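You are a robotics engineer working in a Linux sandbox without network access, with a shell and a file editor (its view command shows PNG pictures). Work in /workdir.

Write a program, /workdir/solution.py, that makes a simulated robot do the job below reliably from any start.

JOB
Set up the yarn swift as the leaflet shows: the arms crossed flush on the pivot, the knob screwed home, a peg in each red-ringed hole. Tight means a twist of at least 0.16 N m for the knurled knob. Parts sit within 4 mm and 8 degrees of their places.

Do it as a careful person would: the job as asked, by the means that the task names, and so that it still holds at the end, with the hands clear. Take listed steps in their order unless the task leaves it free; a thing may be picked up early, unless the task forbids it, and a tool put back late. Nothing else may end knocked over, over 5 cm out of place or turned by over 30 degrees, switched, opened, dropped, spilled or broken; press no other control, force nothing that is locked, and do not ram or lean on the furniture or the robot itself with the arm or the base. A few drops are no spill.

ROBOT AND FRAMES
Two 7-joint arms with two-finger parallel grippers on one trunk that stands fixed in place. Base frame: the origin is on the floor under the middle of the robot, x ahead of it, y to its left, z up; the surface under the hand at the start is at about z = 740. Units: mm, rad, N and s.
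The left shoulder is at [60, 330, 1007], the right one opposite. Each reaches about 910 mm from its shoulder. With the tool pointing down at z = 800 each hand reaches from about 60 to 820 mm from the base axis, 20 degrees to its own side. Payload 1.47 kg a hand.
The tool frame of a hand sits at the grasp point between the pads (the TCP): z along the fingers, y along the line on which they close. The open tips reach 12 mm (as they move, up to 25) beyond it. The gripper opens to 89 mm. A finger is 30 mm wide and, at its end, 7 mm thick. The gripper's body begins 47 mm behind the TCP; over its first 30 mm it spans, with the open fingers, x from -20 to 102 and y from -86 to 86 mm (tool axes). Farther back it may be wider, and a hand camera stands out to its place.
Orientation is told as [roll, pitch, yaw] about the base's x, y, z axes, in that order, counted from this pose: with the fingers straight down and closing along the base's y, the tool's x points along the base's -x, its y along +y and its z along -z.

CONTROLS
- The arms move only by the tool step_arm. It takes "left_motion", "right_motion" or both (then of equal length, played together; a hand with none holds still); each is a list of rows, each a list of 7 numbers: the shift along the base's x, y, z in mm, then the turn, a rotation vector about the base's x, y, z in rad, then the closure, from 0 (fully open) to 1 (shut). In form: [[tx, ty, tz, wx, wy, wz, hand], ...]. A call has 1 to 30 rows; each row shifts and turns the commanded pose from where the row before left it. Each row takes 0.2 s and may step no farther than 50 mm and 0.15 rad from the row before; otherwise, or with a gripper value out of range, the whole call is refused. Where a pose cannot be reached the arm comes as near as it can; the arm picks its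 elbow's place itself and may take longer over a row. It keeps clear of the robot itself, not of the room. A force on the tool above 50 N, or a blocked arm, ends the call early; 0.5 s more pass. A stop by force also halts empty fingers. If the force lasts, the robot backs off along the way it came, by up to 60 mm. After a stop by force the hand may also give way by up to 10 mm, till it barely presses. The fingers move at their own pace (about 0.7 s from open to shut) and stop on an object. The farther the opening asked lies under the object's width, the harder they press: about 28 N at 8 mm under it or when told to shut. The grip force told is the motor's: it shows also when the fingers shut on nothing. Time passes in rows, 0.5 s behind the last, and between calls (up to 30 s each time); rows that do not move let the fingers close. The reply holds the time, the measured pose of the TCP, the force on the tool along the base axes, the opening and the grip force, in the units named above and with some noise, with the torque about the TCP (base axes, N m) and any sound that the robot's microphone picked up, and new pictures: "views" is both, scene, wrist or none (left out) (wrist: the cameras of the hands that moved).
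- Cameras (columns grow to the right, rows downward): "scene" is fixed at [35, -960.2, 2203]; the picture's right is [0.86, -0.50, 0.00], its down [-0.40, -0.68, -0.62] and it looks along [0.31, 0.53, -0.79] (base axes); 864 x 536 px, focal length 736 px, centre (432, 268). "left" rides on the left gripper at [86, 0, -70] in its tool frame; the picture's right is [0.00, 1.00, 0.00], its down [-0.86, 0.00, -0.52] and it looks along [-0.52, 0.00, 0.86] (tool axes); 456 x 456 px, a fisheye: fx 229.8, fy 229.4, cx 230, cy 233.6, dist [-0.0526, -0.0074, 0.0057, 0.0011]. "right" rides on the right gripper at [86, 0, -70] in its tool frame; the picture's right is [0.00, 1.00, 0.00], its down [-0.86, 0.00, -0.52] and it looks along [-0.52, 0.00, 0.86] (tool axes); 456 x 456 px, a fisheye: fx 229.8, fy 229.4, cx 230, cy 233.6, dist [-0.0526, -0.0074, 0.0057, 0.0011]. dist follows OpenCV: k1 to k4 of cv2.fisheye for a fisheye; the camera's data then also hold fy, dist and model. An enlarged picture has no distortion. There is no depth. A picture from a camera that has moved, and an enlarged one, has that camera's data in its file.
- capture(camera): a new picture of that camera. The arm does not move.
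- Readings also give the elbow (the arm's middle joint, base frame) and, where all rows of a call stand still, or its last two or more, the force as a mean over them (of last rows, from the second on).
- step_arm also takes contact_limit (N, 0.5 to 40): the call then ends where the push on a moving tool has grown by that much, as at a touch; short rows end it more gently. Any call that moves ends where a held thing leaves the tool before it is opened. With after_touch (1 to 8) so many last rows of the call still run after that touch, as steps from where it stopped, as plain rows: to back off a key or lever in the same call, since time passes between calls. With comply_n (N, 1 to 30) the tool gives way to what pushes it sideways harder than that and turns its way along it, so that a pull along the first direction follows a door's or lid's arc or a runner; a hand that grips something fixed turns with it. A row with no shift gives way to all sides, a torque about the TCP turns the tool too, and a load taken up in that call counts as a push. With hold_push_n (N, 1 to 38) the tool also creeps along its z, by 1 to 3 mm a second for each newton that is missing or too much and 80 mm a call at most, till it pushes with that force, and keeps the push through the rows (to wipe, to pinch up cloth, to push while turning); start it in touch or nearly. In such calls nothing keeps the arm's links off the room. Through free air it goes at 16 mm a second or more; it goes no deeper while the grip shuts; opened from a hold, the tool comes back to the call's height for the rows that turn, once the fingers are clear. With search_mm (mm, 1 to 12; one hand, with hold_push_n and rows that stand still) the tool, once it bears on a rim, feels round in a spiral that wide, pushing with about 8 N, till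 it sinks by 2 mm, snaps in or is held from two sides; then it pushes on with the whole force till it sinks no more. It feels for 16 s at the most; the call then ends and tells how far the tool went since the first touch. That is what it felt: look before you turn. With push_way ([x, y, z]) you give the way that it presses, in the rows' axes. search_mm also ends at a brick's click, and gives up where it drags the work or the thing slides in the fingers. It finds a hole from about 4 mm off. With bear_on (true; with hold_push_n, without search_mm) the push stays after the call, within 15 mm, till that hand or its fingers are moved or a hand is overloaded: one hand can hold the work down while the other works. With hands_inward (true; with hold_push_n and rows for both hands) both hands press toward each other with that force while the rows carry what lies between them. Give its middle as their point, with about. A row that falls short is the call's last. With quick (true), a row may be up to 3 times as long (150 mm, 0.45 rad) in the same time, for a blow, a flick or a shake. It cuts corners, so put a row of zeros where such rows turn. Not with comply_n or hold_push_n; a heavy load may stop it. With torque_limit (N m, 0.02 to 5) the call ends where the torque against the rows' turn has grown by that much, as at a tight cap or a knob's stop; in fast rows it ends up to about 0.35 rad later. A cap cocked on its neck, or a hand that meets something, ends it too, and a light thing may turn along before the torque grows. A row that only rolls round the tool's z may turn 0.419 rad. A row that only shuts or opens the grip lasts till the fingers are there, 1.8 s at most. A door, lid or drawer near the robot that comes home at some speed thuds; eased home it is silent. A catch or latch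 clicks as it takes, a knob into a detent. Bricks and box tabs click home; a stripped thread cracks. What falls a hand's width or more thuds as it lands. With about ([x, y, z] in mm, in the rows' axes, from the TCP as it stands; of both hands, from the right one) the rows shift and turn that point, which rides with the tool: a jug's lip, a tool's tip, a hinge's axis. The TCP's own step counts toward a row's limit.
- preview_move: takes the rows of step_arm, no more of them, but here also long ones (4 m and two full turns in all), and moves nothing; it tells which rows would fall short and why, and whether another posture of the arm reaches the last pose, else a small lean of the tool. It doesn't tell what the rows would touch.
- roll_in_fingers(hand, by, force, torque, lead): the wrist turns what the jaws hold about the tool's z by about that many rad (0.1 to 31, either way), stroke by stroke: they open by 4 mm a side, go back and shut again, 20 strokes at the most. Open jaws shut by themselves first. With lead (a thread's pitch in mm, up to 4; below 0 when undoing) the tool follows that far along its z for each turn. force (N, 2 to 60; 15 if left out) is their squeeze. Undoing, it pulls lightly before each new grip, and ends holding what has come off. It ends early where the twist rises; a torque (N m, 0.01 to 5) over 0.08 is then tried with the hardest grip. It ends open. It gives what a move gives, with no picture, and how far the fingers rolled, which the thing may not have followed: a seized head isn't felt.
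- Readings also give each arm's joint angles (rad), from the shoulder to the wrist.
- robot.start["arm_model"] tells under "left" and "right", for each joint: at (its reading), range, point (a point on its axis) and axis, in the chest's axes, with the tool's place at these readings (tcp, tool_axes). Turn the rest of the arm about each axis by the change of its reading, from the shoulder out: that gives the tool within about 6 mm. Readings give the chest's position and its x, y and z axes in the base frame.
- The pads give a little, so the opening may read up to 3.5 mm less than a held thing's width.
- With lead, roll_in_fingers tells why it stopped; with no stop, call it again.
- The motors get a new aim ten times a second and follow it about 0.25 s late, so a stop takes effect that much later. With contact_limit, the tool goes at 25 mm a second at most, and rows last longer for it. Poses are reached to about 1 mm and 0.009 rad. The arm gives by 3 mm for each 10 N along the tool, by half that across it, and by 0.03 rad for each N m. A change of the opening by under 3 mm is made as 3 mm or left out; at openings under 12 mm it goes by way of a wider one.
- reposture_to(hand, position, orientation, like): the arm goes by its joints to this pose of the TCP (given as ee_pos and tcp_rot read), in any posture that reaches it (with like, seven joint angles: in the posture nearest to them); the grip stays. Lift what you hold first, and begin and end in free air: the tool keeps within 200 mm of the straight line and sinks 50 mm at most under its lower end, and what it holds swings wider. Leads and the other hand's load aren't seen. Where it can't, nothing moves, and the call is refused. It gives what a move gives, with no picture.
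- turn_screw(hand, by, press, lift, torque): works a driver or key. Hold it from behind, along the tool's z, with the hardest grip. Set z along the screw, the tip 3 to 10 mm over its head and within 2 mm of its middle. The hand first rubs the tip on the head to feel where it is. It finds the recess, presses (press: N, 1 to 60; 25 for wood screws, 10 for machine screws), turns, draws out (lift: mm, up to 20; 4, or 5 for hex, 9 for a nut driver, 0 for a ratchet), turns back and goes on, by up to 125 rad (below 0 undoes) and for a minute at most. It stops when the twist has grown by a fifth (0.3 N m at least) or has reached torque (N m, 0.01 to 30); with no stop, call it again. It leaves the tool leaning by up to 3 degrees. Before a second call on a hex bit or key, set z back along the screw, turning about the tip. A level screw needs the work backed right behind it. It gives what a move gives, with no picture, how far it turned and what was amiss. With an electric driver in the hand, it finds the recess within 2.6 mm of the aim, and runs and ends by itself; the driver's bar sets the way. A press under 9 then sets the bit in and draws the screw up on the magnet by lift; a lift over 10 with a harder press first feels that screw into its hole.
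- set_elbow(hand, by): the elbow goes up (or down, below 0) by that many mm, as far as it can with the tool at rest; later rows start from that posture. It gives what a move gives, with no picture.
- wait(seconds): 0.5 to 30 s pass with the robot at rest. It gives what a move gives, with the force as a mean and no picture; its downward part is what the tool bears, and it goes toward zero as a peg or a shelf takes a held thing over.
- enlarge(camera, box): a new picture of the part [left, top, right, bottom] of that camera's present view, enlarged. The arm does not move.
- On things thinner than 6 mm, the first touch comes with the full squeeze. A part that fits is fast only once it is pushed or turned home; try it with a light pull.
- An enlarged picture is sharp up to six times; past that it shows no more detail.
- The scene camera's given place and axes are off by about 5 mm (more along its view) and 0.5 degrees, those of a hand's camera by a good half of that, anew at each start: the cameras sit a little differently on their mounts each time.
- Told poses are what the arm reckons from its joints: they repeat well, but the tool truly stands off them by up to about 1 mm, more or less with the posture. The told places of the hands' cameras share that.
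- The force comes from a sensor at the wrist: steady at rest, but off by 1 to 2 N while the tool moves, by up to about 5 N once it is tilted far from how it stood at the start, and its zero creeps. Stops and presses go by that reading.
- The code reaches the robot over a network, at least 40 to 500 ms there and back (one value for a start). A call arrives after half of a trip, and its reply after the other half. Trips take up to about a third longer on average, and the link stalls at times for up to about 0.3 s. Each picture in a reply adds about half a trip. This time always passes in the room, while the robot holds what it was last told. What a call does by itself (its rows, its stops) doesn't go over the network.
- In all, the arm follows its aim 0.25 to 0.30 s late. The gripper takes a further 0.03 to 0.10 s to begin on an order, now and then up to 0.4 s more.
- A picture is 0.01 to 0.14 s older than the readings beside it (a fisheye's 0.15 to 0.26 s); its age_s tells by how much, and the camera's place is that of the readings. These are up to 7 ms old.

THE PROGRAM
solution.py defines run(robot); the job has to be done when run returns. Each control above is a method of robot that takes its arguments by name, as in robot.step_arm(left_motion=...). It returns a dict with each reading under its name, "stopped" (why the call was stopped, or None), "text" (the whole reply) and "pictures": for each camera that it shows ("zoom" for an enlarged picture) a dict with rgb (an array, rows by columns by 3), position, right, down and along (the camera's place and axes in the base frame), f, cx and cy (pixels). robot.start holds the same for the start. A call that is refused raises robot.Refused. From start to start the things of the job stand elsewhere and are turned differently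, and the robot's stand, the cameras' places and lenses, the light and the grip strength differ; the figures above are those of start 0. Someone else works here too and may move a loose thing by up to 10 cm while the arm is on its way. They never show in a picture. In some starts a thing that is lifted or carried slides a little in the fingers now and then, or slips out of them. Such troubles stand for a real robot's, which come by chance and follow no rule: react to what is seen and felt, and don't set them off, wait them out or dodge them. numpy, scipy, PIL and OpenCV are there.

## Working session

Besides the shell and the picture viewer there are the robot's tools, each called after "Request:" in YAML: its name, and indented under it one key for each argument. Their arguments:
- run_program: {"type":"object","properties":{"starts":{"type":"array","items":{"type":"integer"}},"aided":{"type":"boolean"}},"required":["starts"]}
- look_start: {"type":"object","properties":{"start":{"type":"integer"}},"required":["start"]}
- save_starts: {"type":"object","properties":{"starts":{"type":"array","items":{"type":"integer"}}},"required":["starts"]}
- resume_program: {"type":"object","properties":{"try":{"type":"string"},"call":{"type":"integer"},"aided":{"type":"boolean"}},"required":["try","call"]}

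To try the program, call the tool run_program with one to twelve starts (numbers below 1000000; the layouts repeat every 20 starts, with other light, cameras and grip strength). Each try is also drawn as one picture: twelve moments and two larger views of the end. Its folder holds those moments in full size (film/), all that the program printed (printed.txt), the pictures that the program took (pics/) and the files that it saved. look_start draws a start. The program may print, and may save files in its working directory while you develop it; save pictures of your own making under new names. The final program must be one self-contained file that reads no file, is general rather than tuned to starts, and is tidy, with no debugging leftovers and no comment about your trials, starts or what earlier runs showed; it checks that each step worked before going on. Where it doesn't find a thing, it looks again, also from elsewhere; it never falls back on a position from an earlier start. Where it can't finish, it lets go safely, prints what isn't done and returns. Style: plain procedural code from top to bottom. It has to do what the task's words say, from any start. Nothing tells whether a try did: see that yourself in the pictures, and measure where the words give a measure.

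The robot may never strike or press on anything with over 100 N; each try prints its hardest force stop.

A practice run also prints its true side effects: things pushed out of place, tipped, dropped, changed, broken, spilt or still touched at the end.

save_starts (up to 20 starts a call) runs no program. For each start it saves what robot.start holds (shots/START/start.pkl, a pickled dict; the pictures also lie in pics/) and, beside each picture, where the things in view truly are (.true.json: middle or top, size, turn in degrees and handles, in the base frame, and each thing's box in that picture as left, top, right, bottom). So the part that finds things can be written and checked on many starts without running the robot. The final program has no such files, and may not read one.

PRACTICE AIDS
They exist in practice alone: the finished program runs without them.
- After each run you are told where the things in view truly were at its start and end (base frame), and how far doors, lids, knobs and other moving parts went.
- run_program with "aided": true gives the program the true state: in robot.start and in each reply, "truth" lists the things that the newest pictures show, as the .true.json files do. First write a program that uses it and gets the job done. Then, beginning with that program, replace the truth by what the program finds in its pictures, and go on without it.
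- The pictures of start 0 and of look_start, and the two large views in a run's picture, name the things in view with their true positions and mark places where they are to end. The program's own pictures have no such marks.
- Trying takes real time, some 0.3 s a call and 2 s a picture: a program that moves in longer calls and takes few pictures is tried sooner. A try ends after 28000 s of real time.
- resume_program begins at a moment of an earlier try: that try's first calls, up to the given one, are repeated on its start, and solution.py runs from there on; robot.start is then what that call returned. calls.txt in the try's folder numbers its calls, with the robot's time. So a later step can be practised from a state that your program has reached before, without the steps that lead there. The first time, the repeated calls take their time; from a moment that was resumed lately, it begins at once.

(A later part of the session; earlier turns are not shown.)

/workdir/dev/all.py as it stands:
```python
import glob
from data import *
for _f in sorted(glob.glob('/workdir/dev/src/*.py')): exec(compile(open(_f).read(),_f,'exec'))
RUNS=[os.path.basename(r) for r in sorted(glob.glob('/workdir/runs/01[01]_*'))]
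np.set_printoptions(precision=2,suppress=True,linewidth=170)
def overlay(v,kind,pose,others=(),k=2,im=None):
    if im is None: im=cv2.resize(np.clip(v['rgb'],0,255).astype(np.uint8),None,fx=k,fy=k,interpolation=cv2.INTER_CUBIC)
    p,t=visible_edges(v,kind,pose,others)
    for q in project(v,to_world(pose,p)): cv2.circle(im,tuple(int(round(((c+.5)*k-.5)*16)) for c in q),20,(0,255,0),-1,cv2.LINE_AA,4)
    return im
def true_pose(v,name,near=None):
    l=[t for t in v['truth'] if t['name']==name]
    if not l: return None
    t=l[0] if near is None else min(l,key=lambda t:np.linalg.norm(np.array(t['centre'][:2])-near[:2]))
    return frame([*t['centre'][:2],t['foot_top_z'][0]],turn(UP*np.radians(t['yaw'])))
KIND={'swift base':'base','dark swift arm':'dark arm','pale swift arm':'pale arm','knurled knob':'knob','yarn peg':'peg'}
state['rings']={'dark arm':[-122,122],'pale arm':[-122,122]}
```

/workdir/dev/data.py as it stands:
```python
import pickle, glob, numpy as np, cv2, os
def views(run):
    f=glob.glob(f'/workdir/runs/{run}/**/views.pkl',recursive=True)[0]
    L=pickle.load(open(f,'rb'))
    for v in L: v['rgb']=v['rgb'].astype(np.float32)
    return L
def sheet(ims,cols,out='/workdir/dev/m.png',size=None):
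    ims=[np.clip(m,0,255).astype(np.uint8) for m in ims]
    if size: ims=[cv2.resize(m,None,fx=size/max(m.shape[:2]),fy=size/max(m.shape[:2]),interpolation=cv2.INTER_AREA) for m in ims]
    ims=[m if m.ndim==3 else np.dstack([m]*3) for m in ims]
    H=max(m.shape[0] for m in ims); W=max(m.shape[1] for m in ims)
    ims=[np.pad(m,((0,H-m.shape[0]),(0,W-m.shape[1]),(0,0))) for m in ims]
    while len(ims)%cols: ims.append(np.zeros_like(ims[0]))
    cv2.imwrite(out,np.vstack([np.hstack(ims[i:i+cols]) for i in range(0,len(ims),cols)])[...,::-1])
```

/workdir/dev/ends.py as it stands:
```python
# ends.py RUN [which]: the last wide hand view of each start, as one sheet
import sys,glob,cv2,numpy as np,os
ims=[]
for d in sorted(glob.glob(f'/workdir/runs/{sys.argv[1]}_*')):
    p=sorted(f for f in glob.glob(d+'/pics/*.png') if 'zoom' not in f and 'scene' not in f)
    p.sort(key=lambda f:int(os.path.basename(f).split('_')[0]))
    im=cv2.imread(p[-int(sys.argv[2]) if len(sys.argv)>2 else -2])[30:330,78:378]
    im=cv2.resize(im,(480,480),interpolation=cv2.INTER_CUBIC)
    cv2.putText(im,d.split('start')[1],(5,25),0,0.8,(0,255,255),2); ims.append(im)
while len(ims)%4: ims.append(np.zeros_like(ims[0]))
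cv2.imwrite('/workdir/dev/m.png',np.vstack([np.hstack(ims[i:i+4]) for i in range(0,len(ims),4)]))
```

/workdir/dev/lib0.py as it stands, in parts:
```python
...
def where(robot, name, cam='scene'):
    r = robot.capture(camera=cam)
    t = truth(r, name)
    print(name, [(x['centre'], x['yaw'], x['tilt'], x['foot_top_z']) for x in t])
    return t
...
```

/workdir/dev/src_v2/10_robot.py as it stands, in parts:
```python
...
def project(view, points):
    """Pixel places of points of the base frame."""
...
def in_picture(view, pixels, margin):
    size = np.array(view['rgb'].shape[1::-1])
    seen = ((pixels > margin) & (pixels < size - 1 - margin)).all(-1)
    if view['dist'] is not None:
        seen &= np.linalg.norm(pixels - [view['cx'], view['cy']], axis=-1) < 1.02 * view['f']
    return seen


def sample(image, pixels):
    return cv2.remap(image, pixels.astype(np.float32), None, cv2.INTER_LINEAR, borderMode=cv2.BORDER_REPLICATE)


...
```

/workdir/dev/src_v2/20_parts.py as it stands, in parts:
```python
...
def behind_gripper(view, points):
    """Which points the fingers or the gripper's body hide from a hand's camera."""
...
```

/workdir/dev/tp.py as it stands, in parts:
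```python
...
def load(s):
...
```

Request:
run_program:
  starts: [220,221,222,223,225,226,227,229,231,232,236,239]

```text
start 220: the simulator could not run this start; take another

start 221: the program ran to its end; ended at 1485 s after 641 calls; force stops 0; side effects: none; picture: runs/043_start221/film.png
truly, at the start (base frame, mm): swift base middle [606.0, -17.0, 781.0], turned 157.0 degrees; dark swift arm middle [631.0, 196.0, 749.0], turned 0.0 degrees; pale swift arm middle [699.0, 297.0, 749.0], turned 6.0 degrees; yarn peg middle [471.0, -220.0, 800.0], turned -91.0 degrees; yarn peg middle [523.0, -221.0, 800.0], turned -91.0 degrees; yarn peg middle [575.0, -221.0, 800.0], turned -91.0 degrees; yarn peg middle [627.0, -222.0, 800.0], turned -91.0 degrees; knurled knob middle [711.0, -271.0, 751.0], turned 47.0 degrees; peg holder middle [549.0, -221.0, 750.0], turned -91.0 degrees
truly, at the end (base frame, mm): swift base middle [606.0, -18.0, 781.0], turned 157.0 degrees; dark swift arm middle [607.0, -18.0, 799.0], turned 37.0 degrees; pale swift arm middle [607.0, -18.0, 799.0], turned -53.0 degrees; yarn peg middle [704.0, 56.0, 848.0], turned -129.0 degrees; yarn peg middle [680.0, -115.0, 848.0], turned -69.0 degrees; yarn peg middle [533.0, 80.0, 848.0], turned -54.0 degrees; yarn peg middle [591.0, -116.0, 750.0], turned 74.0 degrees; knurled knob middle [606.0, -18.0, 820.0], turned -42.0 degrees; felt carrot middle [513.0, 769.0, 798.0], turned -90.0 degrees; basket handle middle [513.0, 610.0, 757.0], turned -90.0 degrees; felt carrot middle [513.0, 825.0, 798.0], turned -90.0 degrees; knob nut middle [508.0, 450.0, 752.0], turned -90.0 degrees
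Trouble: the pale arm slipped out of the fingers.
Trouble: the pale arm slipped out of the fingers.
Trouble: the fingers met something on their way down.
Trouble: the fingers met something on their way down.
Trouble: the knob slipped out of the fingers.
Trouble: the peg slipped out of the fingers.
Trouble: no hand can bring the peg to its place.
Trouble: no hand can bring the peg to its place.
Trouble: no hand can bring the peg to its place.
Trouble: no hand can bring the peg to its place.
Trouble: no hand can bring the peg to its place.
Trouble: no hand can bring the peg to its place.
Giving up: still in trouble after 6 attempts.
Not done: 1 peg not in place.

start 222: the program ran to its end; ended at 1170 s after 532 calls; force stops 0; side effects: none; picture: runs/043_start222/film.png
truly, at the start (base frame, mm): swift base middle [461.0, -2.0, 781.0], turned 8.0 degrees; dark swift arm middle [530.0, 259.0, 749.0], turned -176.0 degrees; pale swift arm middle [497.0, 163.0, 749.0], turned 11.0 degrees; yarn peg middle [314.0, -159.0, 800.0], turned -125.0 degrees; yarn peg middle [356.0, -189.0, 800.0], turned -125.0 degrees; yarn peg middle [399.0, -219.0, 800.0], turned -125.0 degrees; yarn peg middle [441.0, -249.0, 800.0], turned -125.0 degrees; knurled knob middle [645.0, -211.0, 751.0], turned -24.0 degrees; peg holder middle [377.0, -204.0, 750.0], turned -125.0 degrees; knob nut middle [358.0, 438.0, 752.0], turned -90.0 degrees
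truly, at the end (base frame, mm): swift base middle [459.0, -89.0, 781.0], turned 7.0 degrees; dark swift arm middle [458.0, -89.0, 799.0], turned -173.0 degrees; pale swift arm middle [458.0, -89.0, 799.0], turned 97.0 degrees; yarn peg middle [371.0, -123.0, 750.0], turned 31.0 degrees; yarn peg middle [337.0, -104.0, 848.0], turned -58.0 degrees; yarn peg middle [579.0, -74.0, 848.0], turned 0.0 degrees; yarn peg middle [443.0, 31.0, 848.0], turned -89.0 degrees; knurled knob middle [459.0, -89.0, 820.0], turned 166.0 degrees; basket handle middle [363.0, 660.0, 757.0], turned -90.0 degrees; knob nut middle [358.0, 500.0, 752.0], turned -90.0 degrees; felt carrot middle [363.0, 819.0, 798.0], turned -90.0 degrees; knob nut middle [358.0, 438.0, 752.0], turned -90.0 degrees; felt carrot middle [363.0, 875.0, 798.0], turned -90.0 degrees; basket base middle [513.0, 685.0, 816.0], turned -90.0 degrees; carrot holder middle [363.0, 875.0, 750.0], turned -90.0 degrees; yellow picket middle [462.0, 874.0, 791.0], turned -90.0 degrees
Trouble: the pale arm slipped out of the fingers.
Trouble: the knob slipped out of the fingers.
Trouble: the peg slipped out of the fingers.
Trouble: no hand can bring the peg to its place.
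Trouble: no hand can bring the peg to its place.
Trouble: no hand can bring the peg to its place.
Trouble: no hand can bring the peg to its place.
Trouble: no hand can bring the peg to its place.
Trouble: no hand can bring the peg to its place.
Giving up: still in trouble after 6 attempts.
Not done: 1 peg not in place.

start 223: the program ran to its end; ended at 1117 s after 555 calls; force stops 0; side effects: none; picture: runs/043_start223/film.png
truly, at the start (base frame, mm): swift base middle [337.0, 72.0, 781.0], turned 126.0 degrees; dark swift arm middle [471.0, 244.0, 749.0], turned -2.0 degrees; pale swift arm middle [473.0, 342.0, 749.0], turned -9.0 degrees; yarn peg middle [343.0, -200.0, 800.0], turned -79.0 degrees; yarn peg middle [394.0, -190.0, 800.0], turned -79.0 degrees; yarn peg middle [445.0, -180.0, 800.0], turned -79.0 degrees; yarn peg middle [497.0, -170.0, 800.0], turned -79.0 degrees; knurled knob middle [583.0, -85.0, 751.0], turned -77.0 degrees; peg holder middle [420.0, -185.0, 750.0], turned -79.0 degrees; knob nut middle [358.0, 438.0, 752.0], turned -90.0 degrees; knob nut middle [358.0, 500.0, 752.0], turned -90.0 degrees; basket hoop middle [518.0, 480.0, 747.0], turned 0.0 degrees
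truly, at the end (base frame, mm): swift base middle [337.0, 71.0, 781.0], turned 126.0 degrees; dark swift arm middle [338.0, 71.0, 799.0], turned 38.0 degrees; pale swift arm middle [338.0, 71.0, 799.0], turned -52.0 degrees; yarn peg middle [242.0, -4.0, 848.0], turned 26.0 degrees; yarn peg middle [433.0, 147.0, 848.0], turned 34.0 degrees; yarn peg middle [263.0, 167.0, 848.0], turned -55.0 degrees; yarn peg middle [486.0, -92.0, 749.0], turned 24.0 degrees; knurled knob middle [337.0, 71.0, 820.0], turned -142.0 degrees; basket handle middle [363.0, 660.0, 757.0], turned -90.0 degrees; knob nut middle [358.0, 500.0, 752.0], turned -90.0 degrees; felt carrot middle [363.0, 819.0, 798.0], turned -90.0 degrees; knob nut middle [358.0, 438.0, 752.0], turned -90.0 degrees; felt carrot middle [363.0, 875.0, 798.0], turned -90.0 degrees; basket base middle [513.0, 685.0, 816.0], turned -90.0 degrees; carrot holder middle [363.0, 875.0, 750.0], turned -90.0 degrees; yellow picket middle [462.0, 874.0, 791.0], turned -90.0 degrees
Trouble: the pale arm slipped out of the fingers.
Trouble: the knob slipped out of the fingers.
Trouble: the peg slipped out of the fingers.
Trouble: there is no place to put the peg down.
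Trouble: there is no place to put the peg down.
Trouble: there is no place to put the peg down.
Trouble: there is no place to put the peg down.
Trouble: the peg slipped out of the fingers.
1086s relayed peg True
Trouble: the peg slipped out of the fingers.
Giving up: still in trouble after 6 attempts.
Not done: 1 peg not in place.

start 225: the program ran to its end; ended at 2239 s after 1035 calls; force stops 0; side effects: none; picture: runs/043_start225/film.png
truly, at the start (base frame, mm): swift base middle [638.0, 85.0, 781.0], turned 37.0 degrees; dark swift arm middle [530.0, 289.0, 749.0], turned -5.0 degrees; pale swift arm middle [589.0, 392.0, 749.0], turned 0.0 degrees; yarn peg middle [465.0, -207.0, 800.0], turned -83.0 degrees; yarn peg middle [517.0, -201.0, 800.0], turned -83.0 degrees; yarn peg middle [568.0, -194.0, 800.0], turned -83.0 degrees; yarn peg middle [620.0, -188.0, 800.0], turned -83.0 degrees; knurled knob middle [376.0, -98.0, 751.0], turned -51.0 degrees; peg holder middle [543.0, -198.0, 750.0], turned -83.0 degrees; knob nut middle [408.0, 488.0, 752.0], turned -90.0 degrees
truly, at the end (base frame, mm): swift base middle [638.0, 85.0, 781.0], turned 37.0 degrees; dark swift arm middle [639.0, 85.0, 799.0], turned 44.0 degrees; pale swift arm middle [639.0, 85.0, 799.0], turned -45.0 degrees; yarn peg middle [551.0, -1.0, 848.0], turned -100.0 degrees; yarn peg middle [553.0, 173.0, 848.0], turned -12.0 degrees; yarn peg middle [725.0, -2.0, 848.0], turned 36.0 degrees; yarn peg middle [726.0, 170.0, 848.0], turned -144.0 degrees; knurled knob middle [638.0, 85.0, 820.0], turned -27.0 degrees; knob nut middle [408.0, 550.0, 752.0], turned -90.0 degrees; basket handle middle [413.0, 710.0, 757.0], turned -90.0 degrees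; knob nut middle [408.0, 488.0, 752.0], turned -90.0 degrees; felt carrot middle [413.0, 869.0, 798.0], turned -90.0 degrees; felt carrot middle [413.0, 925.0, 798.0], turned -90.0 degrees
Trouble: the dark arm slipped out of the fingers.
Trouble: the knob slipped out of the fingers.
Trouble: the peg slipped out of the fingers.
Trouble: no loose peg was found.
Trouble: no loose peg was found.
Trouble: no loose peg was found.
Trouble: no loose peg was found.
Trouble: no loose peg was found.
Trouble: no loose peg was found.
Trouble: no loose peg was found.
The yarn swift is set up.

start 226: the program ran to its end; ended at 752 s after 306 calls; force stops 0; side effects: none; picture: runs/043_start226/film.png
truly, at the start (base frame, mm): swift base middle [596.0, 72.0, 781.0], turned 162.0 degrees; dark swift arm middle [655.0, 244.0, 749.0], turned -8.0 degrees; pale swift arm middle [740.0, 385.0, 749.0], turned 174.0 degrees; yarn peg middle [499.0, -137.0, 800.0], turned -81.0 degrees; yarn peg middle [550.0, -129.0, 800.0], turned -81.0 degrees; yarn peg middle [602.0, -121.0, 800.0], turned -81.0 degrees; yarn peg middle [653.0, -113.0, 800.0], turned -81.0 degrees; knurled knob middle [758.0, -197.0, 751.0], turned 5.0 degrees
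truly, at the end (base frame, mm): swift base middle [596.0, 72.0, 781.0], turned 162.0 degrees; dark swift arm middle [596.0, 72.0, 799.0], turned -45.0 degrees; pale swift arm middle [596.0, 72.0, 799.0], turned -135.0 degrees; yarn peg middle [499.0, -137.0, 800.0], turned -81.0 degrees; yarn peg middle [550.0, -129.0, 800.0], turned -81.0 degrees; yarn peg middle [602.0, -121.0, 800.0], turned -81.0 degrees; yarn peg middle [653.0, -113.0, 800.0], turned -81.0 degrees; knurled knob middle [813.0, -158.0, 751.0], turned 88.0 degrees; knob nut middle [508.0, 550.0, 752.0], turned -90.0 degrees; basket handle middle [513.0, 710.0, 757.0], turned -90.0 degrees; knob nut middle [508.0, 488.0, 752.0], turned -90.0 degrees; felt carrot middle [513.0, 869.0, 798.0], turned -90.0 degrees
Trouble: the pale arm slipped out of the fingers.
Trouble: the knob slipped out of the fingers.
Trouble: no hand can bring the knob to its place.
Trouble: no hand can bring the knob to its place.
Trouble: no hand can bring the knob to its place.
Trouble: no hand can bring the knob to its place.
Trouble: no hand can bring the knob to its place.
Giving up: still in trouble after 6 attempts.
Not done: 4 peg not in place, 1 knob not in place, the knob not tightened.

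start 227: the simulator could not run this start; take another

start 229: the program ran to its end; ended at 1023 s after 531 calls; force stops 0; side effects: none; picture: runs/043_start229/film.png
truly, at the start (base frame, mm): swift base middle [541.0, -70.0, 781.0], turned -153.0 degrees; dark swift arm middle [480.0, 116.0, 749.0], turned -5.0 degrees; pale swift arm middle [644.0, 290.0, 749.0], turned 1.0 degrees; yarn peg middle [429.0, -281.0, 800.0], turned -81.0 degrees; yarn peg middle [480.0, -273.0, 800.0], turned -81.0 degrees; yarn peg middle [532.0, -265.0, 800.0], turned -81.0 degrees; yarn peg middle [583.0, -258.0, 800.0], turned -81.0 degrees; knurled knob middle [348.0, -174.0, 751.0], turned 86.0 degrees; peg holder middle [506.0, -269.0, 750.0], turned -81.0 degrees; knob nut middle [358.0, 388.0, 752.0], turned -90.0 degrees; leaflet middle [818.0, -88.0, 873.0], turned -89.0 degrees
truly, at the end (base frame, mm): swift base middle [541.0, -70.0, 781.0], turned -153.0 degrees; dark swift arm middle [541.0, -71.0, 799.0], turned 53.0 degrees; pale swift arm middle [541.0, -71.0, 799.0], turned -37.0 degrees; yarn peg middle [639.0, -144.0, 848.0], turned -44.0 degrees; yarn peg middle [443.0, 2.0, 848.0], turned -44.0 degrees; yarn peg middle [575.0, -153.0, 749.0], turned 105.0 degrees; yarn peg middle [614.0, 27.0, 848.0], turned -118.0 degrees; knurled knob middle [541.0, -70.0, 820.0], turned 118.0 degrees; felt carrot middle [363.0, 769.0, 798.0], turned -90.0 degrees; basket handle middle [363.0, 610.0, 757.0], turned -90.0 degrees; felt carrot middle [363.0, 825.0, 798.0], turned -90.0 degrees; knob nut middle [358.0, 450.0, 752.0], turned -90.0 degrees; carrot holder middle [363.0, 825.0, 750.0], turned -90.0 degrees;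 knob nut middle [358.0, 388.0, 752.0], turned -90.0 degrees; yellow picket middle [462.0, 824.0, 791.0], turned -90.0 degrees; basket base middle [513.0, 635.0, 816.0], turned -90.0 degrees
Trouble: the dark arm slipped out of the fingers.
Trouble: the knob slipped out of the fingers.
Trouble: the peg slipped out of the fingers.
Trouble: no hand can bring the peg to its place.
Trouble: no hand can bring the peg to its place.
Trouble: no hand can bring the peg to its place.
Trouble: no hand can bring the peg to its place.
Trouble: no hand can bring the peg to its place.
Trouble: no hand can bring the peg to its place.
Giving up: still in trouble after 6 attempts.
Not done: 1 peg not in place.

start 231: the program ran to its end; ended at 971 s after 408 calls; force stops 0; side effects: none; picture: runs/043_start231/film.png
truly, at the start (base frame, mm): swift base middle [578.0, 55.0, 781.0], turned 64.0 degrees; dark swift arm middle [514.0, 208.0, 749.0], turned -4.0 degrees; pale swift arm middle [670.0, 379.0, 749.0], turned 162.0 degrees; yarn peg middle [483.0, -97.0, 800.0], turned -90.0 degrees; yarn peg middle [535.0, -97.0, 800.0], turned -90.0 degrees; yarn peg middle [587.0, -97.0, 800.0], turned -90.0 degrees; yarn peg middle [639.0, -97.0, 800.0], turned -90.0 degrees; knurled knob middle [656.0, -171.0, 751.0], turned -16.0 degrees; peg holder middle [561.0, -97.0, 750.0], turned -90.0 degrees; knob nut middle [408.0, 488.0, 752.0], turned -90.0 degrees
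truly, at the end (base frame, mm): swift base middle [578.0, 54.0, 781.0], turned 64.0 degrees; dark swift arm middle [579.0, 54.0, 799.0], turned 45.0 degrees; pale swift arm middle [579.0, 55.0, 799.0], turned 135.0 degrees; yarn peg middle [492.0, -32.0, 848.0], turned -166.0 degrees; yarn peg middle [665.0, 140.0, 848.0], turned -134.0 degrees; yarn peg middle [493.0, 140.0, 848.0], turned -45.0 degrees; yarn peg middle [665.0, -31.0, 848.0], turned -75.0 degrees; knurled knob middle [578.0, 54.0, 820.0], turned 18.0 degrees; knob nut middle [408.0, 550.0, 752.0], turned -90.0 degrees; basket handle middle [413.0, 710.0, 757.0], turned -90.0 degrees; knob nut middle [408.0, 488.0, 752.0], turned -90.0 degrees; felt carrot middle [413.0, 869.0, 798.0], turned -90.0 degrees; felt carrot middle [413.0, 925.0, 798.0], turned -90.0 degrees
Trouble: the dark arm slipped out of the fingers.
Trouble: the knob slipped out of the fingers.
Trouble: the peg slipped out of the fingers.
The yarn swift is set up.

start 232: the simulator could not run this start; take another

start 236: the program ran to its end; ended at 763 s after 359 calls; force stops 0; side effects: none; picture: runs/043_start236/film.png
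truly, at the start (base frame, mm): swift base middle [605.0, -118.0, 781.0], turned -89.0 degrees; dark swift arm middle [558.0, 159.0, 749.0], turned 1.0 degrees; pale swift arm middle [625.0, 267.0, 749.0], turned -176.0 degrees; yarn peg middle [428.0, -261.0, 800.0], turned -106.0 degrees; yarn peg middle [478.0, -275.0, 800.0], turned -106.0 degrees; yarn peg middle [528.0, -289.0, 800.0], turned -106.0 degrees; yarn peg middle [578.0, -303.0, 800.0], turned -106.0 degrees; knurled knob middle [705.0, -271.0, 751.0], turned 21.0 degrees; peg holder middle [503.0, -282.0, 750.0], turned -106.0 degrees; knob nut middle [458.0, 388.0, 752.0], turned -90.0 degrees
truly, at the end (base frame, mm): swift base middle [605.0, -118.0, 781.0], turned -89.0 degrees; dark swift arm middle [605.0, -118.0, 799.0], turned 45.0 degrees; pale swift arm middle [605.0, -118.0, 799.0], turned 136.0 degrees; yarn peg middle [428.0, -261.0, 800.0], turned -106.0 degrees; yarn peg middle [478.0, -275.0, 800.0], turned -106.0 degrees; yarn peg middle [528.0, -289.0, 800.0], turned -106.0 degrees; yarn peg middle [578.0, -303.0, 800.0], turned -106.0 degrees; knurled knob middle [664.0, -224.0, 757.0], turned 109.0 degrees; felt carrot middle [463.0, 769.0, 798.0], turned -90.0 degrees; basket handle middle [463.0, 610.0, 757.0], turned -90.0 degrees; felt carrot middle [463.0, 825.0, 798.0], turned -90.0 degrees; knob nut middle [458.0, 450.0, 752.0], turned -90.0 degrees; carrot holder middle [463.0, 825.0, 750.0], turned -90.0 degrees; knob nut middle [458.0, 388.0, 752.0], turned -90.0 degrees
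Trouble: the dark arm slipped out of the fingers.
Trouble: the dark arm slipped out of the fingers.
Trouble: the knob slipped out of the fingers.
Trouble: the knob slipped out of the fingers.
Trouble: no hand can bring the knob to its place.
Trouble: no hand can bring the knob to its place.
Trouble: no hand can bring the knob to its place.
Trouble: no hand can bring the knob to its place.
Giving up: still in trouble after 6 attempts.
Not done: 4 peg not in place, 1 knob not in place, the knob not tightened.

start 239: the program did not end by itself; ended at 438 s after 234 calls; force stops 0; side effects: none; picture: runs/043_start239/film.png
truly, at the start (base frame, mm): swift base middle [714.0, -182.0, 781.0], turned 112.0 degrees; dark swift arm middle [633.0, 135.0, 749.0], turned 2.0 degrees; pale swift arm middle [650.0, 224.0, 749.0], turned -4.0 degrees; yarn peg middle [497.0, -355.0, 800.0], turned -93.0 degrees; yarn peg middle [549.0, -358.0, 800.0], turned -93.0 degrees; yarn peg middle [601.0, -360.0, 800.0], turned -93.0 degrees; yarn peg middle [653.0, -363.0, 800.0], turned -93.0 degrees; knurled knob middle [804.0, -333.0, 751.0], turned -118.0 degrees; peg holder middle [575.0, -359.0, 750.0], turned -93.0 degrees; knob nut middle [508.0, 338.0, 752.0], turned -90.0 degrees
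truly, at the end (base frame, mm): swift base middle [714.0, -182.0, 781.0], turned 112.0 degrees; dark swift arm middle [715.0, -182.0, 799.0], turned 45.0 degrees; pale swift arm middle [715.0, -182.0, 799.0], turned -45.0 degrees; yarn peg middle [497.0, -355.0, 800.0], turned -93.0 degrees; yarn peg middle [549.0, -358.0, 800.0], turned -93.0 degrees; yarn peg middle [601.0, -360.0, 800.0], turned -93.0 degrees; yarn peg middle [653.0, -363.0, 800.0], turned -93.0 degrees; knurled knob middle [775.0, -308.0, 751.0], turned 103.0 degrees; felt carrot middle [513.0, 719.0, 798.0], turned -90.0 degrees; felt carrot middle [513.0, 775.0, 798.0], turned -90.0 degrees; basket handle middle [513.0, 560.0, 757.0], turned -90.0 degrees; carrot holder middle [513.0, 775.0, 750.0], turned -90.0 degrees; peg holder middle [575.0, -359.0, 750.0], turned -93.0 degrees
Trouble: the dark arm slipped out of the fingers.
Trouble: the knob slipped out of the fingers.
Trouble: no hand can bring the knob to its place.
Trouble: no hand can bring the knob to its place.
```

```bash
cd /workdir/dev; ls ../runs/043_start239 ../runs/043_start220 2>&1 | head -20; tail -5 ../runs/043_start239/calls.txt; cat ../runs/043_start239/printed.txt | tail -3; ls -la ../runs/043_*/log.pkl; df -h /workdir | tail -1; free -g | head -2; python ends.py 043 1
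```

```text
../runs/043_start220:
pics
printed.txt
solution.py

../runs/043_start239:
calls.txt
film
film.png
pics
printed.txt
solution.py
230 434.6 s capture
231 436.1 s step_arm
232 436.2 s capture
233 437.7 s step_arm
234 437.8 s capture
Trouble: the knob slipped out of the fingers.
Trouble: no hand can bring the knob to its place.
Trouble: no hand can bring the knob to its place.
-rw-r--r-- 1 agent agent 306676596 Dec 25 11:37 ../runs/043_start221/log.pkl
-rw-r--r-- 1 agent agent 219868785 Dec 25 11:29 ../runs/043_start222/log.pkl
-rw-r--r-- 1 agent agent 179906962 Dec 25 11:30 ../runs/043_start223/log.pkl
-rw-r--r-- 1 agent agent 424139130 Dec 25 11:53 ../runs/043_start225/log.pkl
-rw-r--r-- 1 agent agent 287276396 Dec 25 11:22 ../runs/043_start226/log.pkl
-rw-r--r-- 1 agent agent 232980768 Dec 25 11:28 ../runs/043_start229/log.pkl
-rw-r--r-- 1 agent agent 185524770 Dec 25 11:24 ../runs/043_start231/log.pkl
-rw-r--r-- 1 agent agent 344104870 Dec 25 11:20 ../runs/043_start236/log.pkl
/dev/vda        252G   13G   69G  16% /
               total        used        free      shared  buff/cache   available
Mem:               3           0           3           0           0           3
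```

```bash
cd /workdir/dev; for s in 221 222 223 225 226 229 231 236; do echo == $s; grep "DROPPED\|examined [kp][ne]" ../runs/043_start$s/log.txt | grep -v arm | cut -c1-110 | awk '{k=$2 $3} n[k]++<2'; done
```

```text
== 221
538s examined knob True [710.11, -271.58, 739.84] up [-0.01, -0.01, 1.0]
569s DROPPED knob [681.1, -212.2, 814.6]
662s examined knob True [685.7, -229.61, 739.6] up [-0.01, 0.0, 1.0]
967s DROPPED peg [618.8, -203.8, 918.7]
1041s examined peg True [641.0, -130.81, 747.23] up [1.0, 0.0, 0.04]
1187s examined peg True [641.23, -130.77, 747.38] up [1.0, 0.0, 0.04]
== 222
283s examined knob True [643.9, -211.31, 739.73] up [-0.01, -0.01, 1.0]
306s DROPPED knob [595.4, -184.6, 814.1]
371s examined knob True [600.98, -161.46, 739.86] up [-0.01, 0.0, 1.0]
699s DROPPED peg [311.9, -159.0, 916.6]
770s examined peg True [342.63, -77.84, 748.33] up [1.0, 0.0, 0.03]
874s examined peg True [342.17, -78.24, 747.91] up [1.0, -0.0, 0.03]
== 223
248s examined knob True [582.68, -84.36, 739.25] up [-0.01, 0.0, 1.0]
266s DROPPED knob [495.5, -28.4, 822.3]
315s examined knob True [501.22, -51.86, 740.16] up [0.0, 0.0, 1.0]
486s DROPPED peg [496.8, -170.6, 916.8]
565s examined peg True [481.06, -191.28, 789.14] up [0.92, 0.02, -0.39]
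1045s examined peg True [529.74, -94.36, 748.08] up [1.0, 0.0, 0.03]
== 225
256s examined knob True [376.39, -97.62, 739.75] up [0.0, 0.0, 1.0]
276s DROPPED knob [414.3, -68.3, 807.0]
332s examined knob True [419.84, -83.55, 740.17] up [-0.0, -0.0, 1.0]
580s DROPPED peg [504.3, -162.1, 885.4]
690s examined peg False [619.19, -173.51, 762.4] up [1.0, 0.0, 0.04]
937s examined peg False [617.64, 65.53, 815.4] up [1.0, 0.0, 0.04]
== 226
262s examined knob True [757.84, -197.18, 740.22] up [-0.01, -0.01, 1.0]
282s DROPPED knob [752.0, -121.5, 844.2]
343s examined knob True [812.59, -157.7, 764.21] up [0.01, -0.01, -1.0]
== 229
256s examined knob True [347.63, -174.44, 739.9] up [-0.01, -0.0, 1.0]
273s DROPPED knob [401.9, -140.3, 820.6]
323s examined knob True [402.48, -142.41, 740.16] up [0.0, -0.01, 1.0]
556s DROPPED peg [521.3, -236.4, 940.8]
646s examined peg True [523.95, -168.48, 746.02] up [1.0, -0.0, 0.06]
767s examined peg True [522.42, -169.54, 745.12] up [1.0, 0.0, 0.03]
== 231
312s examined knob True [657.33, -169.57, 739.68] up [0.01, -0.0, 1.0]
346s DROPPED knob [656.3, -170.6, 865.9]
410s examined knob True [655.99, -180.09, 739.65] up [-0.0, -0.02, 1.0]
674s DROPPED peg [484.1, -86.4, 942.1]
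745s examined peg True [395.51, 55.0, 746.43] up [1.0, 0.01, 0.06]
== 236
328s examined knob True [705.13, -270.73, 740.18] up [-0.0, 0.0, 1.0]
398s examined knob True [704.33, -271.44, 739.93] up [-0.0, 0.0, 1.0]
418s DROPPED knob [692.8, -256.1, 834.0]
```

```bash
cd /workdir/dev; ls -la --time-style=full-iso ../runs/043_start239/*.txt ../runs/043_start220/printed.txt ../runs/043_start227/printed.txt ../runs/043_start232/printed.txt | cut -c24-; cat ../runs/043_start220/printed.txt | head -5; ls ../runs/043_start220/pics | wc -l; ls ../runs/043_start227/pics | wc -l;  ls ../runs/043_start232/pics | wc -l; cat > where.py <<'EOF'
# where.py RUN:clock:x:y ... : ortho top views round a point from the wide views after a time
from all import *
import pickle,sys
ims=[]
for a in sys.argv[1:]:
    r,t,x,y=a.split(':'); G=pickle.load(open(glob.glob(f'/workdir/runs/{r}*')[0]+'/log.pkl','rb'))
    V=[v for v in G['finds'] if float(t)<v['clock']<float(t)+75]; P=np.array([float(x),float(y),750]); del G
    V=[v for v in V if in_picture(v,project(v,P),30) and not behind_gripper(v,P)]
    V.sort(key=lambda v:np.linalg.norm(v['pose'][:2,3]-P[:2]))
    for v in V[:2]:
        g=np.arange(150,-150,-.75); pts=np.stack(np.broadcast_arrays(P[0]+g[:,None],P[1]+g[None],750.),-1)
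        im=sample(v['rgb'],project(v,pts)); cv2.putText(im,r,(5,20),0,.6,(255,255,0),2); ims.append(im)
sheet(ims,4,size=400)
EOF
python where.py 043_start221:1100:591:-116 043_start222:790:371:-123 043_start223:490:490:-150 043_start225:585:560:-160 043_start229:680:575:-153 043_start236:520:664:-224
```

```text
t  246 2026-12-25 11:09:44.278933754 +0000 ../runs/043_start220/printed.txt
t  296 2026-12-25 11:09:49.586933978 +0000 ../runs/043_start227/printed.txt
t  223 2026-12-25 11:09:17.974932644 +0000 ../runs/043_start232/printed.txt
t 4685 1970-01-01 00:00:00.000000000 +0000 ../runs/043_start239/calls.txt
t  196 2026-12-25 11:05:11.190922235 +0000 ../runs/043_start239/printed.txt
Trouble: the dark arm slipped out of the fingers.
Trouble: the dark arm slipped out of the fingers.
Trouble: the knob slipped out of the fingers.
Trouble: no hand can bring the knob to its place.
Trouble: no hand can bring the knob to its place.
202
226
182
```

View /workdir/dev/m.png

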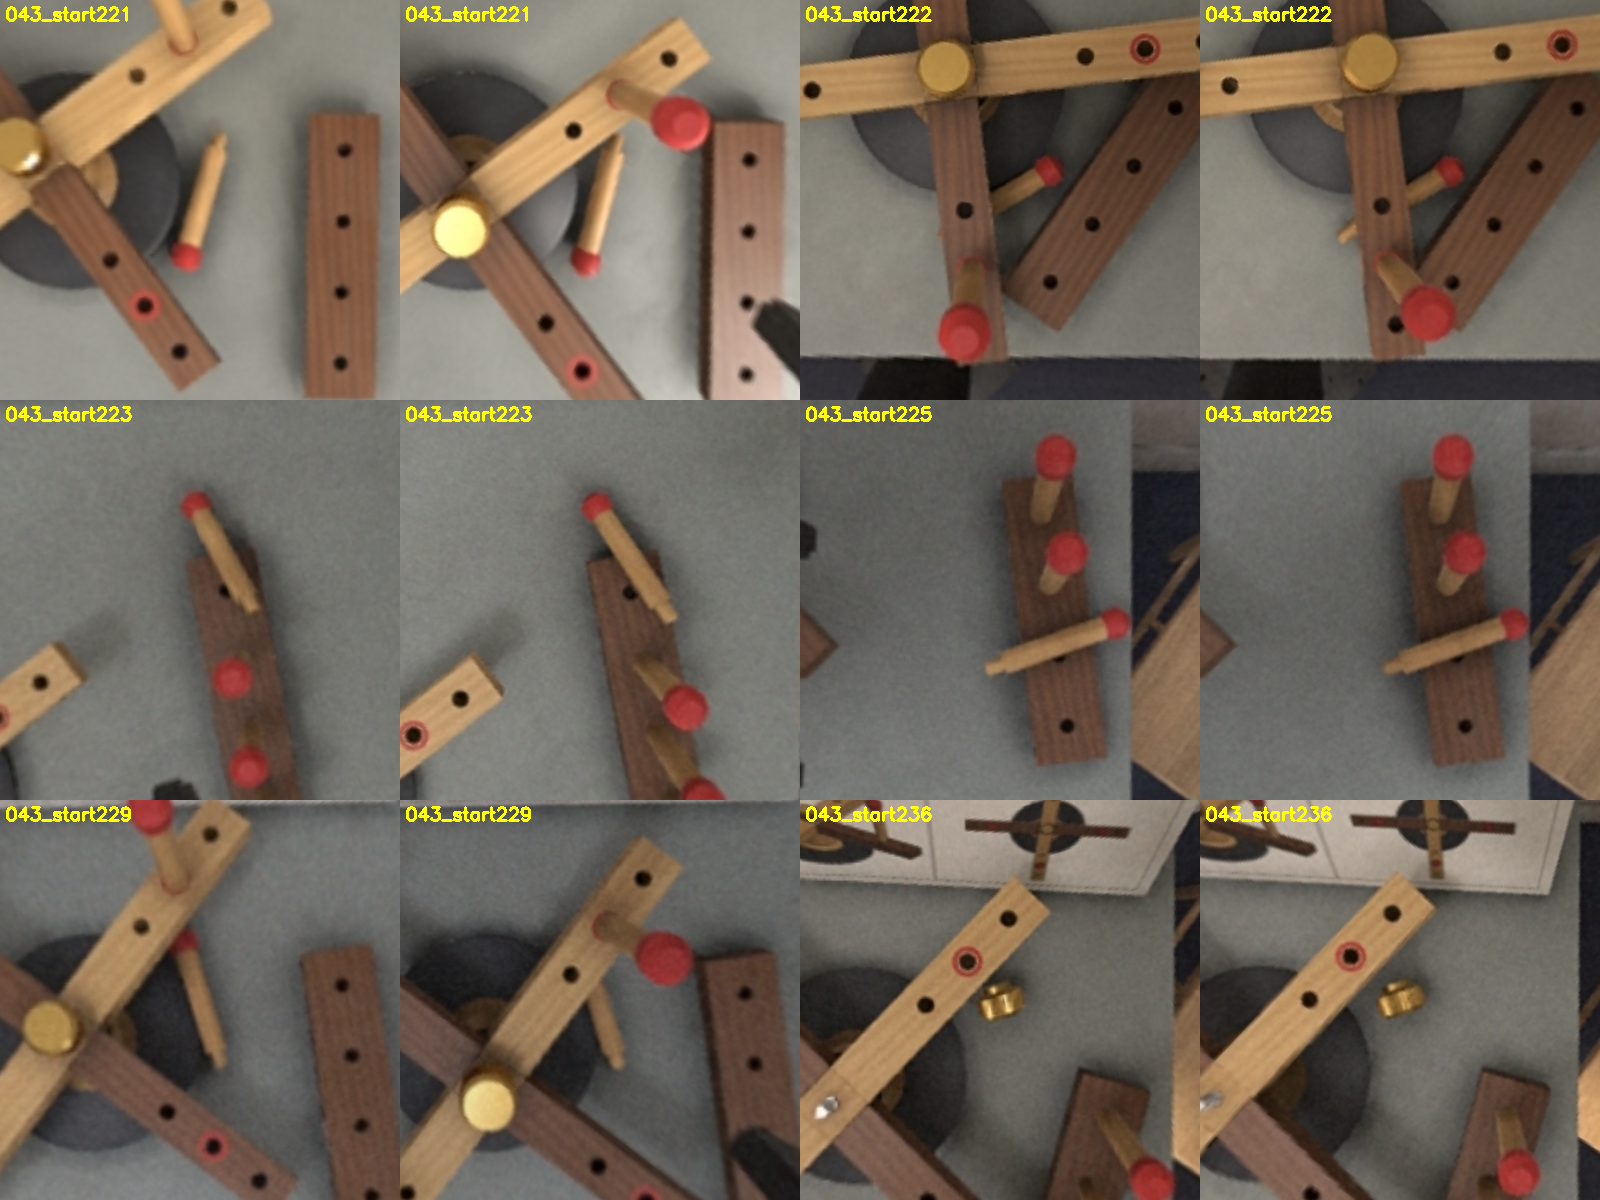

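```bash
cd /workdir/dev; sed -n 60,154p mock.py | cut -c1-330; awk '/DROPPED peg/{f=1} f' ../runs/043_start223/log.txt | grep "pick\|lower\|stop\|TROUBLE\|held" | cut -c1-170 | head -14
```

```text
    def shove(s):
        for n in range(200):
            d=heading(s.rng.uniform(0,7))*s.rng.uniform(60,100); p=s.parts[s.rng.integers(len(s.parts))] if s.rng.random()<.5 else s.base
            if any(p is o for o,_ in s.held.values()): continue
            group=[o for o in s.parts if o['on']] if p['on'] else [o for o in s.parts if o['kind']=='peg' and not o['on'] and not any(o is x for x,_ in s.held.values())] if p['kind']=='peg' else [p]
            rest=[o for o in s.parts if not any(o is g for g in group) and not any(o is x for x,_ in s.held.values())]
            sol=solids_of([(o['kind'],o['pose']) for o in rest]+[('leaflet',l) for l in s.leaf]+[('holder',h) for h in s.holes if p['on'] or p['kind']!='peg'])
            if any(room([shifted(g['pose'],d)],part_balls(g['kind']) if g['kind']!='base' else np.array([[0,0,5,82.]]),sol)<2 for g in group): continue
            if min(np.linalg.norm((p['pose'][:3,3]+d-state['shoulder'][h])[:2]) for h in HANDS)>720: continue
            for g in group: g['pose']=shifted(g['pose'],d)
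            if p['kind']=='peg' and not p['on']: s.holes=[shifted(h,d) for h in s.holes]
            return s.note(f"shoved {'swift' if p['on'] else p['kind']} to {p['pose'][:2,3].round()}")
    def step_arm(s,left_motion=None,right_motion=None,contact_limit=None,torque_limit=None,hold_push_n=None,push_way=None):
        h='left' if left_motion else 'right'; rows=np.array(left_motion or right_motion); assert 0<len(rows)<=30; s.clock+=.8+.2*len(rows)
        for row in rows:
            old=s.pose[h]; roll=not row[:3].any() and np.linalg.norm(np.cross(row[3:6],old[:3,2]))<1e-3
            if np.linalg.norm(row[:3])>50 or np.linalg.norm(row[3:6])>(.419 if roll else .15): s.note('REFUSED'); raise Refused(str(row))
            new=frame(old[:3,3]+row[:3],turn(row[3:6])@old[:3,:3]); w=88.9*(1-row[6])
            if reach_margin(h,new)<-15 and s.clock>20: s.note(f'reach {h} {reach_margin(h,new)//20*20:.0f}')
            if h in s.held and w>s.gw:
                p=s.held.pop(h)[0]; sup=s.support(p); s.tq=0
                if p['on']: pass
                elif any(p is o for o,_ in s.held.values()): s.note('passed')
                elif abs(lowest(p['kind'],p['pose'])-sup)>3: s.fall(p); s.note('RELEASED IN AIR')
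                else:
                    p['on']=sup>760
                    if p['kind'] in ARMS and .3<abs(p['pose'][2,1])<.9: p['pose']=rolled(p['pose'],-np.arctan2(p['pose'][2,1],p['pose'][2,2])/(np.pi/2)); s.note('laid over')
            if h not in s.held and w<5<s.w[h]:
                for p in s.parts:
                    if p['kind']!='base' and (dr:=[d for q in (p['pose'],spun(p['pose'],np.pi)) for d in ((0,27,47,70) if p['kind']=='peg' else (0,50)) if (abs(to_local(old,to_world(q,grip_point(p['kind'],d)))-[0,0,12])<[12,6,13+6*(p['kind'] in ARMS)]).all()]):
                        s.gw=16 if dr[0] and p['kind']=='peg' else 18 if p['kind'] in ARMS and abs(old[:3,1]@p['pose'][:3,2])>.7 else GRIP_WIDTH[p['kind']]
                        s.held[h]=(p,np.linalg.inv(old)@p['pose'])
                        if not (p['kind']=='knob' and p['on']): p['on']=False; s.grips+=1; s.since=0
            s.w[h]=s.gw if h in s.held else w
            s.pose[h]=new; s.j7[h]+=wrap(swing_and_twist(h,new)[1]-s.j7[h])
            if h in s.held:
                p,hold=s.held[h]
                if p['on']:
                    s.screw-=row[5]; p['pose'][2,3]=max(808.5,816-s.screw*.2); s.tq=max(0,s.screw-38)*.6
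                    if torque_limit and s.tq>torque_limit: return s.reply('torque')
                    continue
                p['pose']=new@hold; under=s.support(p)-lowest(p['kind'],p['pose'])
                if under>0 and row[2]<0:
                    s.pose[h]=shifted(new,UP*under); p['pose']=s.pose[h]@hold
                    if not contact_limit: s.note('RAM')
                    return s.reply('force')
                s.since+=np.linalg.norm(row[:3])>5
            elif contact_limit and abs(row[5])>.005:
                for p in s.parts:
                    if p['on'] and p['kind']!='base': p['pose']=circled(p['pose'],s.base['pose'][:3,3],row[5]*.8)
                s.note('spin'); continue
            if s.grips==s.event and s.since>=s.delay+4 and not s.done and h in s.held:
                s.done=True
                if s.mode=='drop': s.fall(s.held.pop(h)[0]); s.w[h]=0; return s.reply('the held thing left the tool')
                if s.mode=='shove': s.shove(); s.calm=s.clock+12
            if s.clock>getattr(s,'calm',0):
                things=[(o['kind'],o['pose']) for o in s.parts if not any(o is x for x,_ in s.held.values())]+[('leaflet',l) for l in s.leaf]
                for k,q in things:
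                    sol=solids_of([(k,q)])
                    if np.linalg.norm(q[:3,3]-new[:3,3])>520: continue
                    if room([new],gripper_balls(s.w[h]),sol)<-4: s.note(f'HIT {k} with hand')
                    if h in s.held and not(k in('base',)+ARMS and s.support(s.held[h][0])>760) and room([s.held[h][0]['pose']],part_balls(s.held[h][0]['kind']),sol)<-5: s.note(f"HIT {k} with {s.held[h][0]['kind']}"); '-d' in sys.argv and print(k,room([s.held[h][0]['pose']],part_balls(s.held[h][0]['kind']),sol),s.held[h][0]['pose
        return s.reply()
def mfind(views,look,middle,reach,count=1,floor=0.0,things=()):
    out=[]; kind=look.replace('lying ','').replace('perched ','')
    if kind=='cross': return [(.9,at_height([p['pose'] for p in M.parts if p['kind']=='dark arm'][0],TABLE))]
    if kind=='leaflet': out=[(.9,l) for l in M.leaf]
    for p in M.parts:
        q=p['pose']
        if p['kind']!=kind or abs(lowest(kind,q)-TABLE-floor)>9 or any(p is o for o,_ in M.held.values()) or any(k==kind and apart(t,q)<15 for k,t in things): continue
        if kind=='peg' and (q[2,2]<.5)!=(look!='peg'): continue
        c=to_world(q,GRIP_POINT[kind]) if kind in('knob','peg') else to_world(q,UP*9)
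        ang=bearing(-q[:3,2]) if look=='lying peg' else bearing(q[:3,0])%np.pi if kind in ARMS else 0
        if (abs(c[:2]-np.array(middle)[:2])<=np.array(reach)+1).all(): out.append((.95,frame([*(c[:2]+M.rng.normal(size=2)),TABLE+floor],turn(UP*ang))))
    return (out+[(.1,frame([*middle[:2],TABLE+floor]))]*count)[:count]
def mfit(view,kind,guess,spread,pivot=(0,0,0),others=()):
    for p in M.parts:
        q=p['pose']
        if p['kind']!=kind: continue
        q=max([q,spun(q,np.pi)],key=lambda a:a[:3,0]@guess[:3,0]) if kind in ARMS else frame(q[:3,3],turn(swing_between(guess[:3,2],q[:3,2]))@guess[:3,:3])
        if np.linalg.norm(to_world(q,pivot)-to_world(guess,pivot))<14 and q[:3,2]@guess[:3,2]>.9 and q[:3,0]@guess[:3,0]>.9 and in_picture(view,project(view,to_world(q,pivot)),20): return q,.9
    return guess,.1
def mtop(views,grid,h,*a):
    o=np.zeros((*grid.shape[:2],len(COLOURS))); o[1]=1; return o
G.update(find=mfind,fit=mfit,top_view=mtop)
if __name__=='__main__':
  for seed in range(int(sys.argv[2]),int(sys.argv[3])):
    M=Mock(seed,sys.argv[1]); t0=time.time(); buf=io.StringIO()
    with contextlib.redirect_stdout(buf):
        try: G['run'](M)
        except Exception: print(traceback.format_exc()[-700:])
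    L=buf.getvalue().strip().split('\n'); ok=all(p['on'] for p in M.parts) and M.screw>38.3
    odd=not ok or any(n[:3] in('HIT','RAM','REF','REL','rea') for n in M.notes) or len(L)>2
    if odd or '-v' in sys.argv: print(seed,'OK' if ok else 'FAIL',M.grips,f'{M.clock:.0f}s/{time.time()-t0:.0f}s',M.notes,*(dict.fromkeys(L[:-1]) if ok else dict.fromkeys(L)),flush=True)
    else: print('.',end='',flush=True)
488s TROUBLE in sight_seat the peg slipped out of the fingers [496.7, -170.6, 916.8]
609s pick True peg right lean (0, 0) w 21.5 F 20.2 twist -0.12
615s  fit 179 peg held 0.86 d [0.29, -0.17, 0.1] [-0.55, 0.16, 0.0] at [256.96, 159.74, 828.69]
630s  stop right stopped in row 15 (right hand): the force on the tool changed by as mu [262.8, 166.8, 904.4]
630s  lower True at [0.16, -0.08, -1.36] F [-0.2, 0.2, 0.8]
647s pick True peg right lean (0, 0) w 21.5 F 19.8 twist -0.14
653s  fit 183 peg held 0.85 d [0.37, -0.85, -0.32] [0.13, 0.09, -0.0] at [438.42, 137.89, 828.14]
662s  stop right stopped in row 16 (right hand): the force on the tool changed by as mu [434.5, 147.5, 902.9]
662s  lower True at [0.71, 0.16, -2.11] F [0.3, -0.3, 0.9]
682s pick True peg right lean (0, 0) w 21.5 F 20.3 twist 0.09
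686s  fit 187 peg held 0.87 d [0.34, -0.85, -0.03] [0.17, 0.16, 0.0] at [245.48, -10.67, 829.94]
696s  stop right stopped in row 15 (right hand): the force on the tool changed by as mu [243.2, -3.5, 903.2]
696s  lower True at [0.46, 0.11, -2.3] F [0.3, -0.5, 1.3]
716s pick True peg right lean (1.57, 70) w 15.5 F 19.9 twist 0.15
```

```bash
cd /workdir/dev; awk '/^716s pick/{f=1} f' ../runs/043_start223/log.txt | grep -v " find \|steer" | cut -c1-170 | head -22; echo; grep "find lying\|find peg\|survey" ../runs/043_start225/log.txt | awk '$1+0>585 && $1+0<720' | cut -c1-150 | grep -v "find peg" | tail -8;  grep " fit .* peg" ../runs/043_start225/log.txt | awk '$1+0>670 && $1+0<695' | cut -c1-150 | awk '{print $1,$3,$5}' | tr '\n' ';'
```

```text
716s pick True peg right lean (1.57, 70) w 15.5 F 19.9 twist 0.15
726s  stop right stopped in row 10 (right hand): the force on the tool changed by as mu [525.4, -62.3, 765.7]
726s  lower False at [0.2, -0.19, 4.52] F [0.1, -0.4, 0.2]
731s  stop right stopped in row 10 (right hand): the force on the tool changed by as mu [525.0, -61.2, 765.6]
731s  lower False at [-0.2, 0.91, 4.42] F [0.3, -0.4, 0.6]
732s TROUBLE in relay there is no place to put the peg down [525.1, -62.8, 800.9]
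734s  fit 191 peg held 0.8 d [0.06, 0.04, 0.25] [0.02, 0.56, -0.0] at [506.93, -43.43, 812.36]
746s  stop right stopped in row 11 (right hand): the force on the tool changed by as mu [518.1, -80.7, 765.4]
746s  lower False at [0.16, -0.08, 4.29] F [-0.2, -0.3, 0.9]
752s  stop right stopped in row 11 (right hand): the force on the tool changed by as mu [518.0, -81.1, 765.6]
752s  lower False at [0.06, -0.48, 4.49] F [0.1, -0.3, 0.7]
765s  stop right stopped in row 11 (right hand): the force on the tool changed by as mu [562.7, -97.8, 765.6]
765s  lower False at [-0.17, 0.19, 4.49] F [0.2, -0.5, 0.9]
771s  stop right stopped in row 10 (right hand): the force on the tool changed by as mu [563.1, -98.2, 765.6]
771s  lower False at [0.23, -0.21, 4.49] F [0.1, -0.1, 0.3]
787s  stop right stopped in row 11 (right hand): the force on the tool changed by as mu [525.2, -62.3, 765.5]
787s  lower False at [0.07, -0.29, 4.39] F [0.4, -0.3, 0.3]
794s  stop right stopped in row 12 (right hand): the force on the tool changed by as mu [525.3, -62.1, 765.5]
794s  lower False at [0.17, -0.09, 4.39] F [0.0, -0.4, 0.7]
809s  stop right stopped in row 11 (right hand): the force on the tool changed by as mu [523.4, -57.8, 765.5]
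809s  lower False at [0.53, 0.19, 4.39] F [0.5, -0.8, 0.7]
814s  stop right stopped in row 10 (right hand): the force on the tool changed by as mu [523.6, -58.1, 765.4]

659s  find lying peg 0 views to 52 [(0.57, 545, -239), (0.27, 977, 814)]
659s  find lying peg 15 views to 52 [(0.57, 545, -236), (0.28, 956, 811)]
659s  find lying peg 68 views to 52 [(0.54, 548, -5), (0.38, 812, 136)]
659s survey 13 [638.0, 88.0] [('peg', False, 569, -194, 747), ('peg', False, 620, -188, 747), ('peg', True, 619, -174, 762)]
680s 214 0.23;680s 215 0.33;680s 216 0.34;680s 217 0.36;680s 218 0.33;680s 219 0.24;680s 220 0.35;684s 221 0.35;684s 222 0.26;684s 223 0.18;684s 224 0.33;684s 225 0.34;684s 226 0.31;684s 227 0.35;690s 228 0.3;690s 229 0.3;690s 230 0.29;690s 231 0.31;690s 232 0.3;690s 233 0.32;690s 234 0.32;
```

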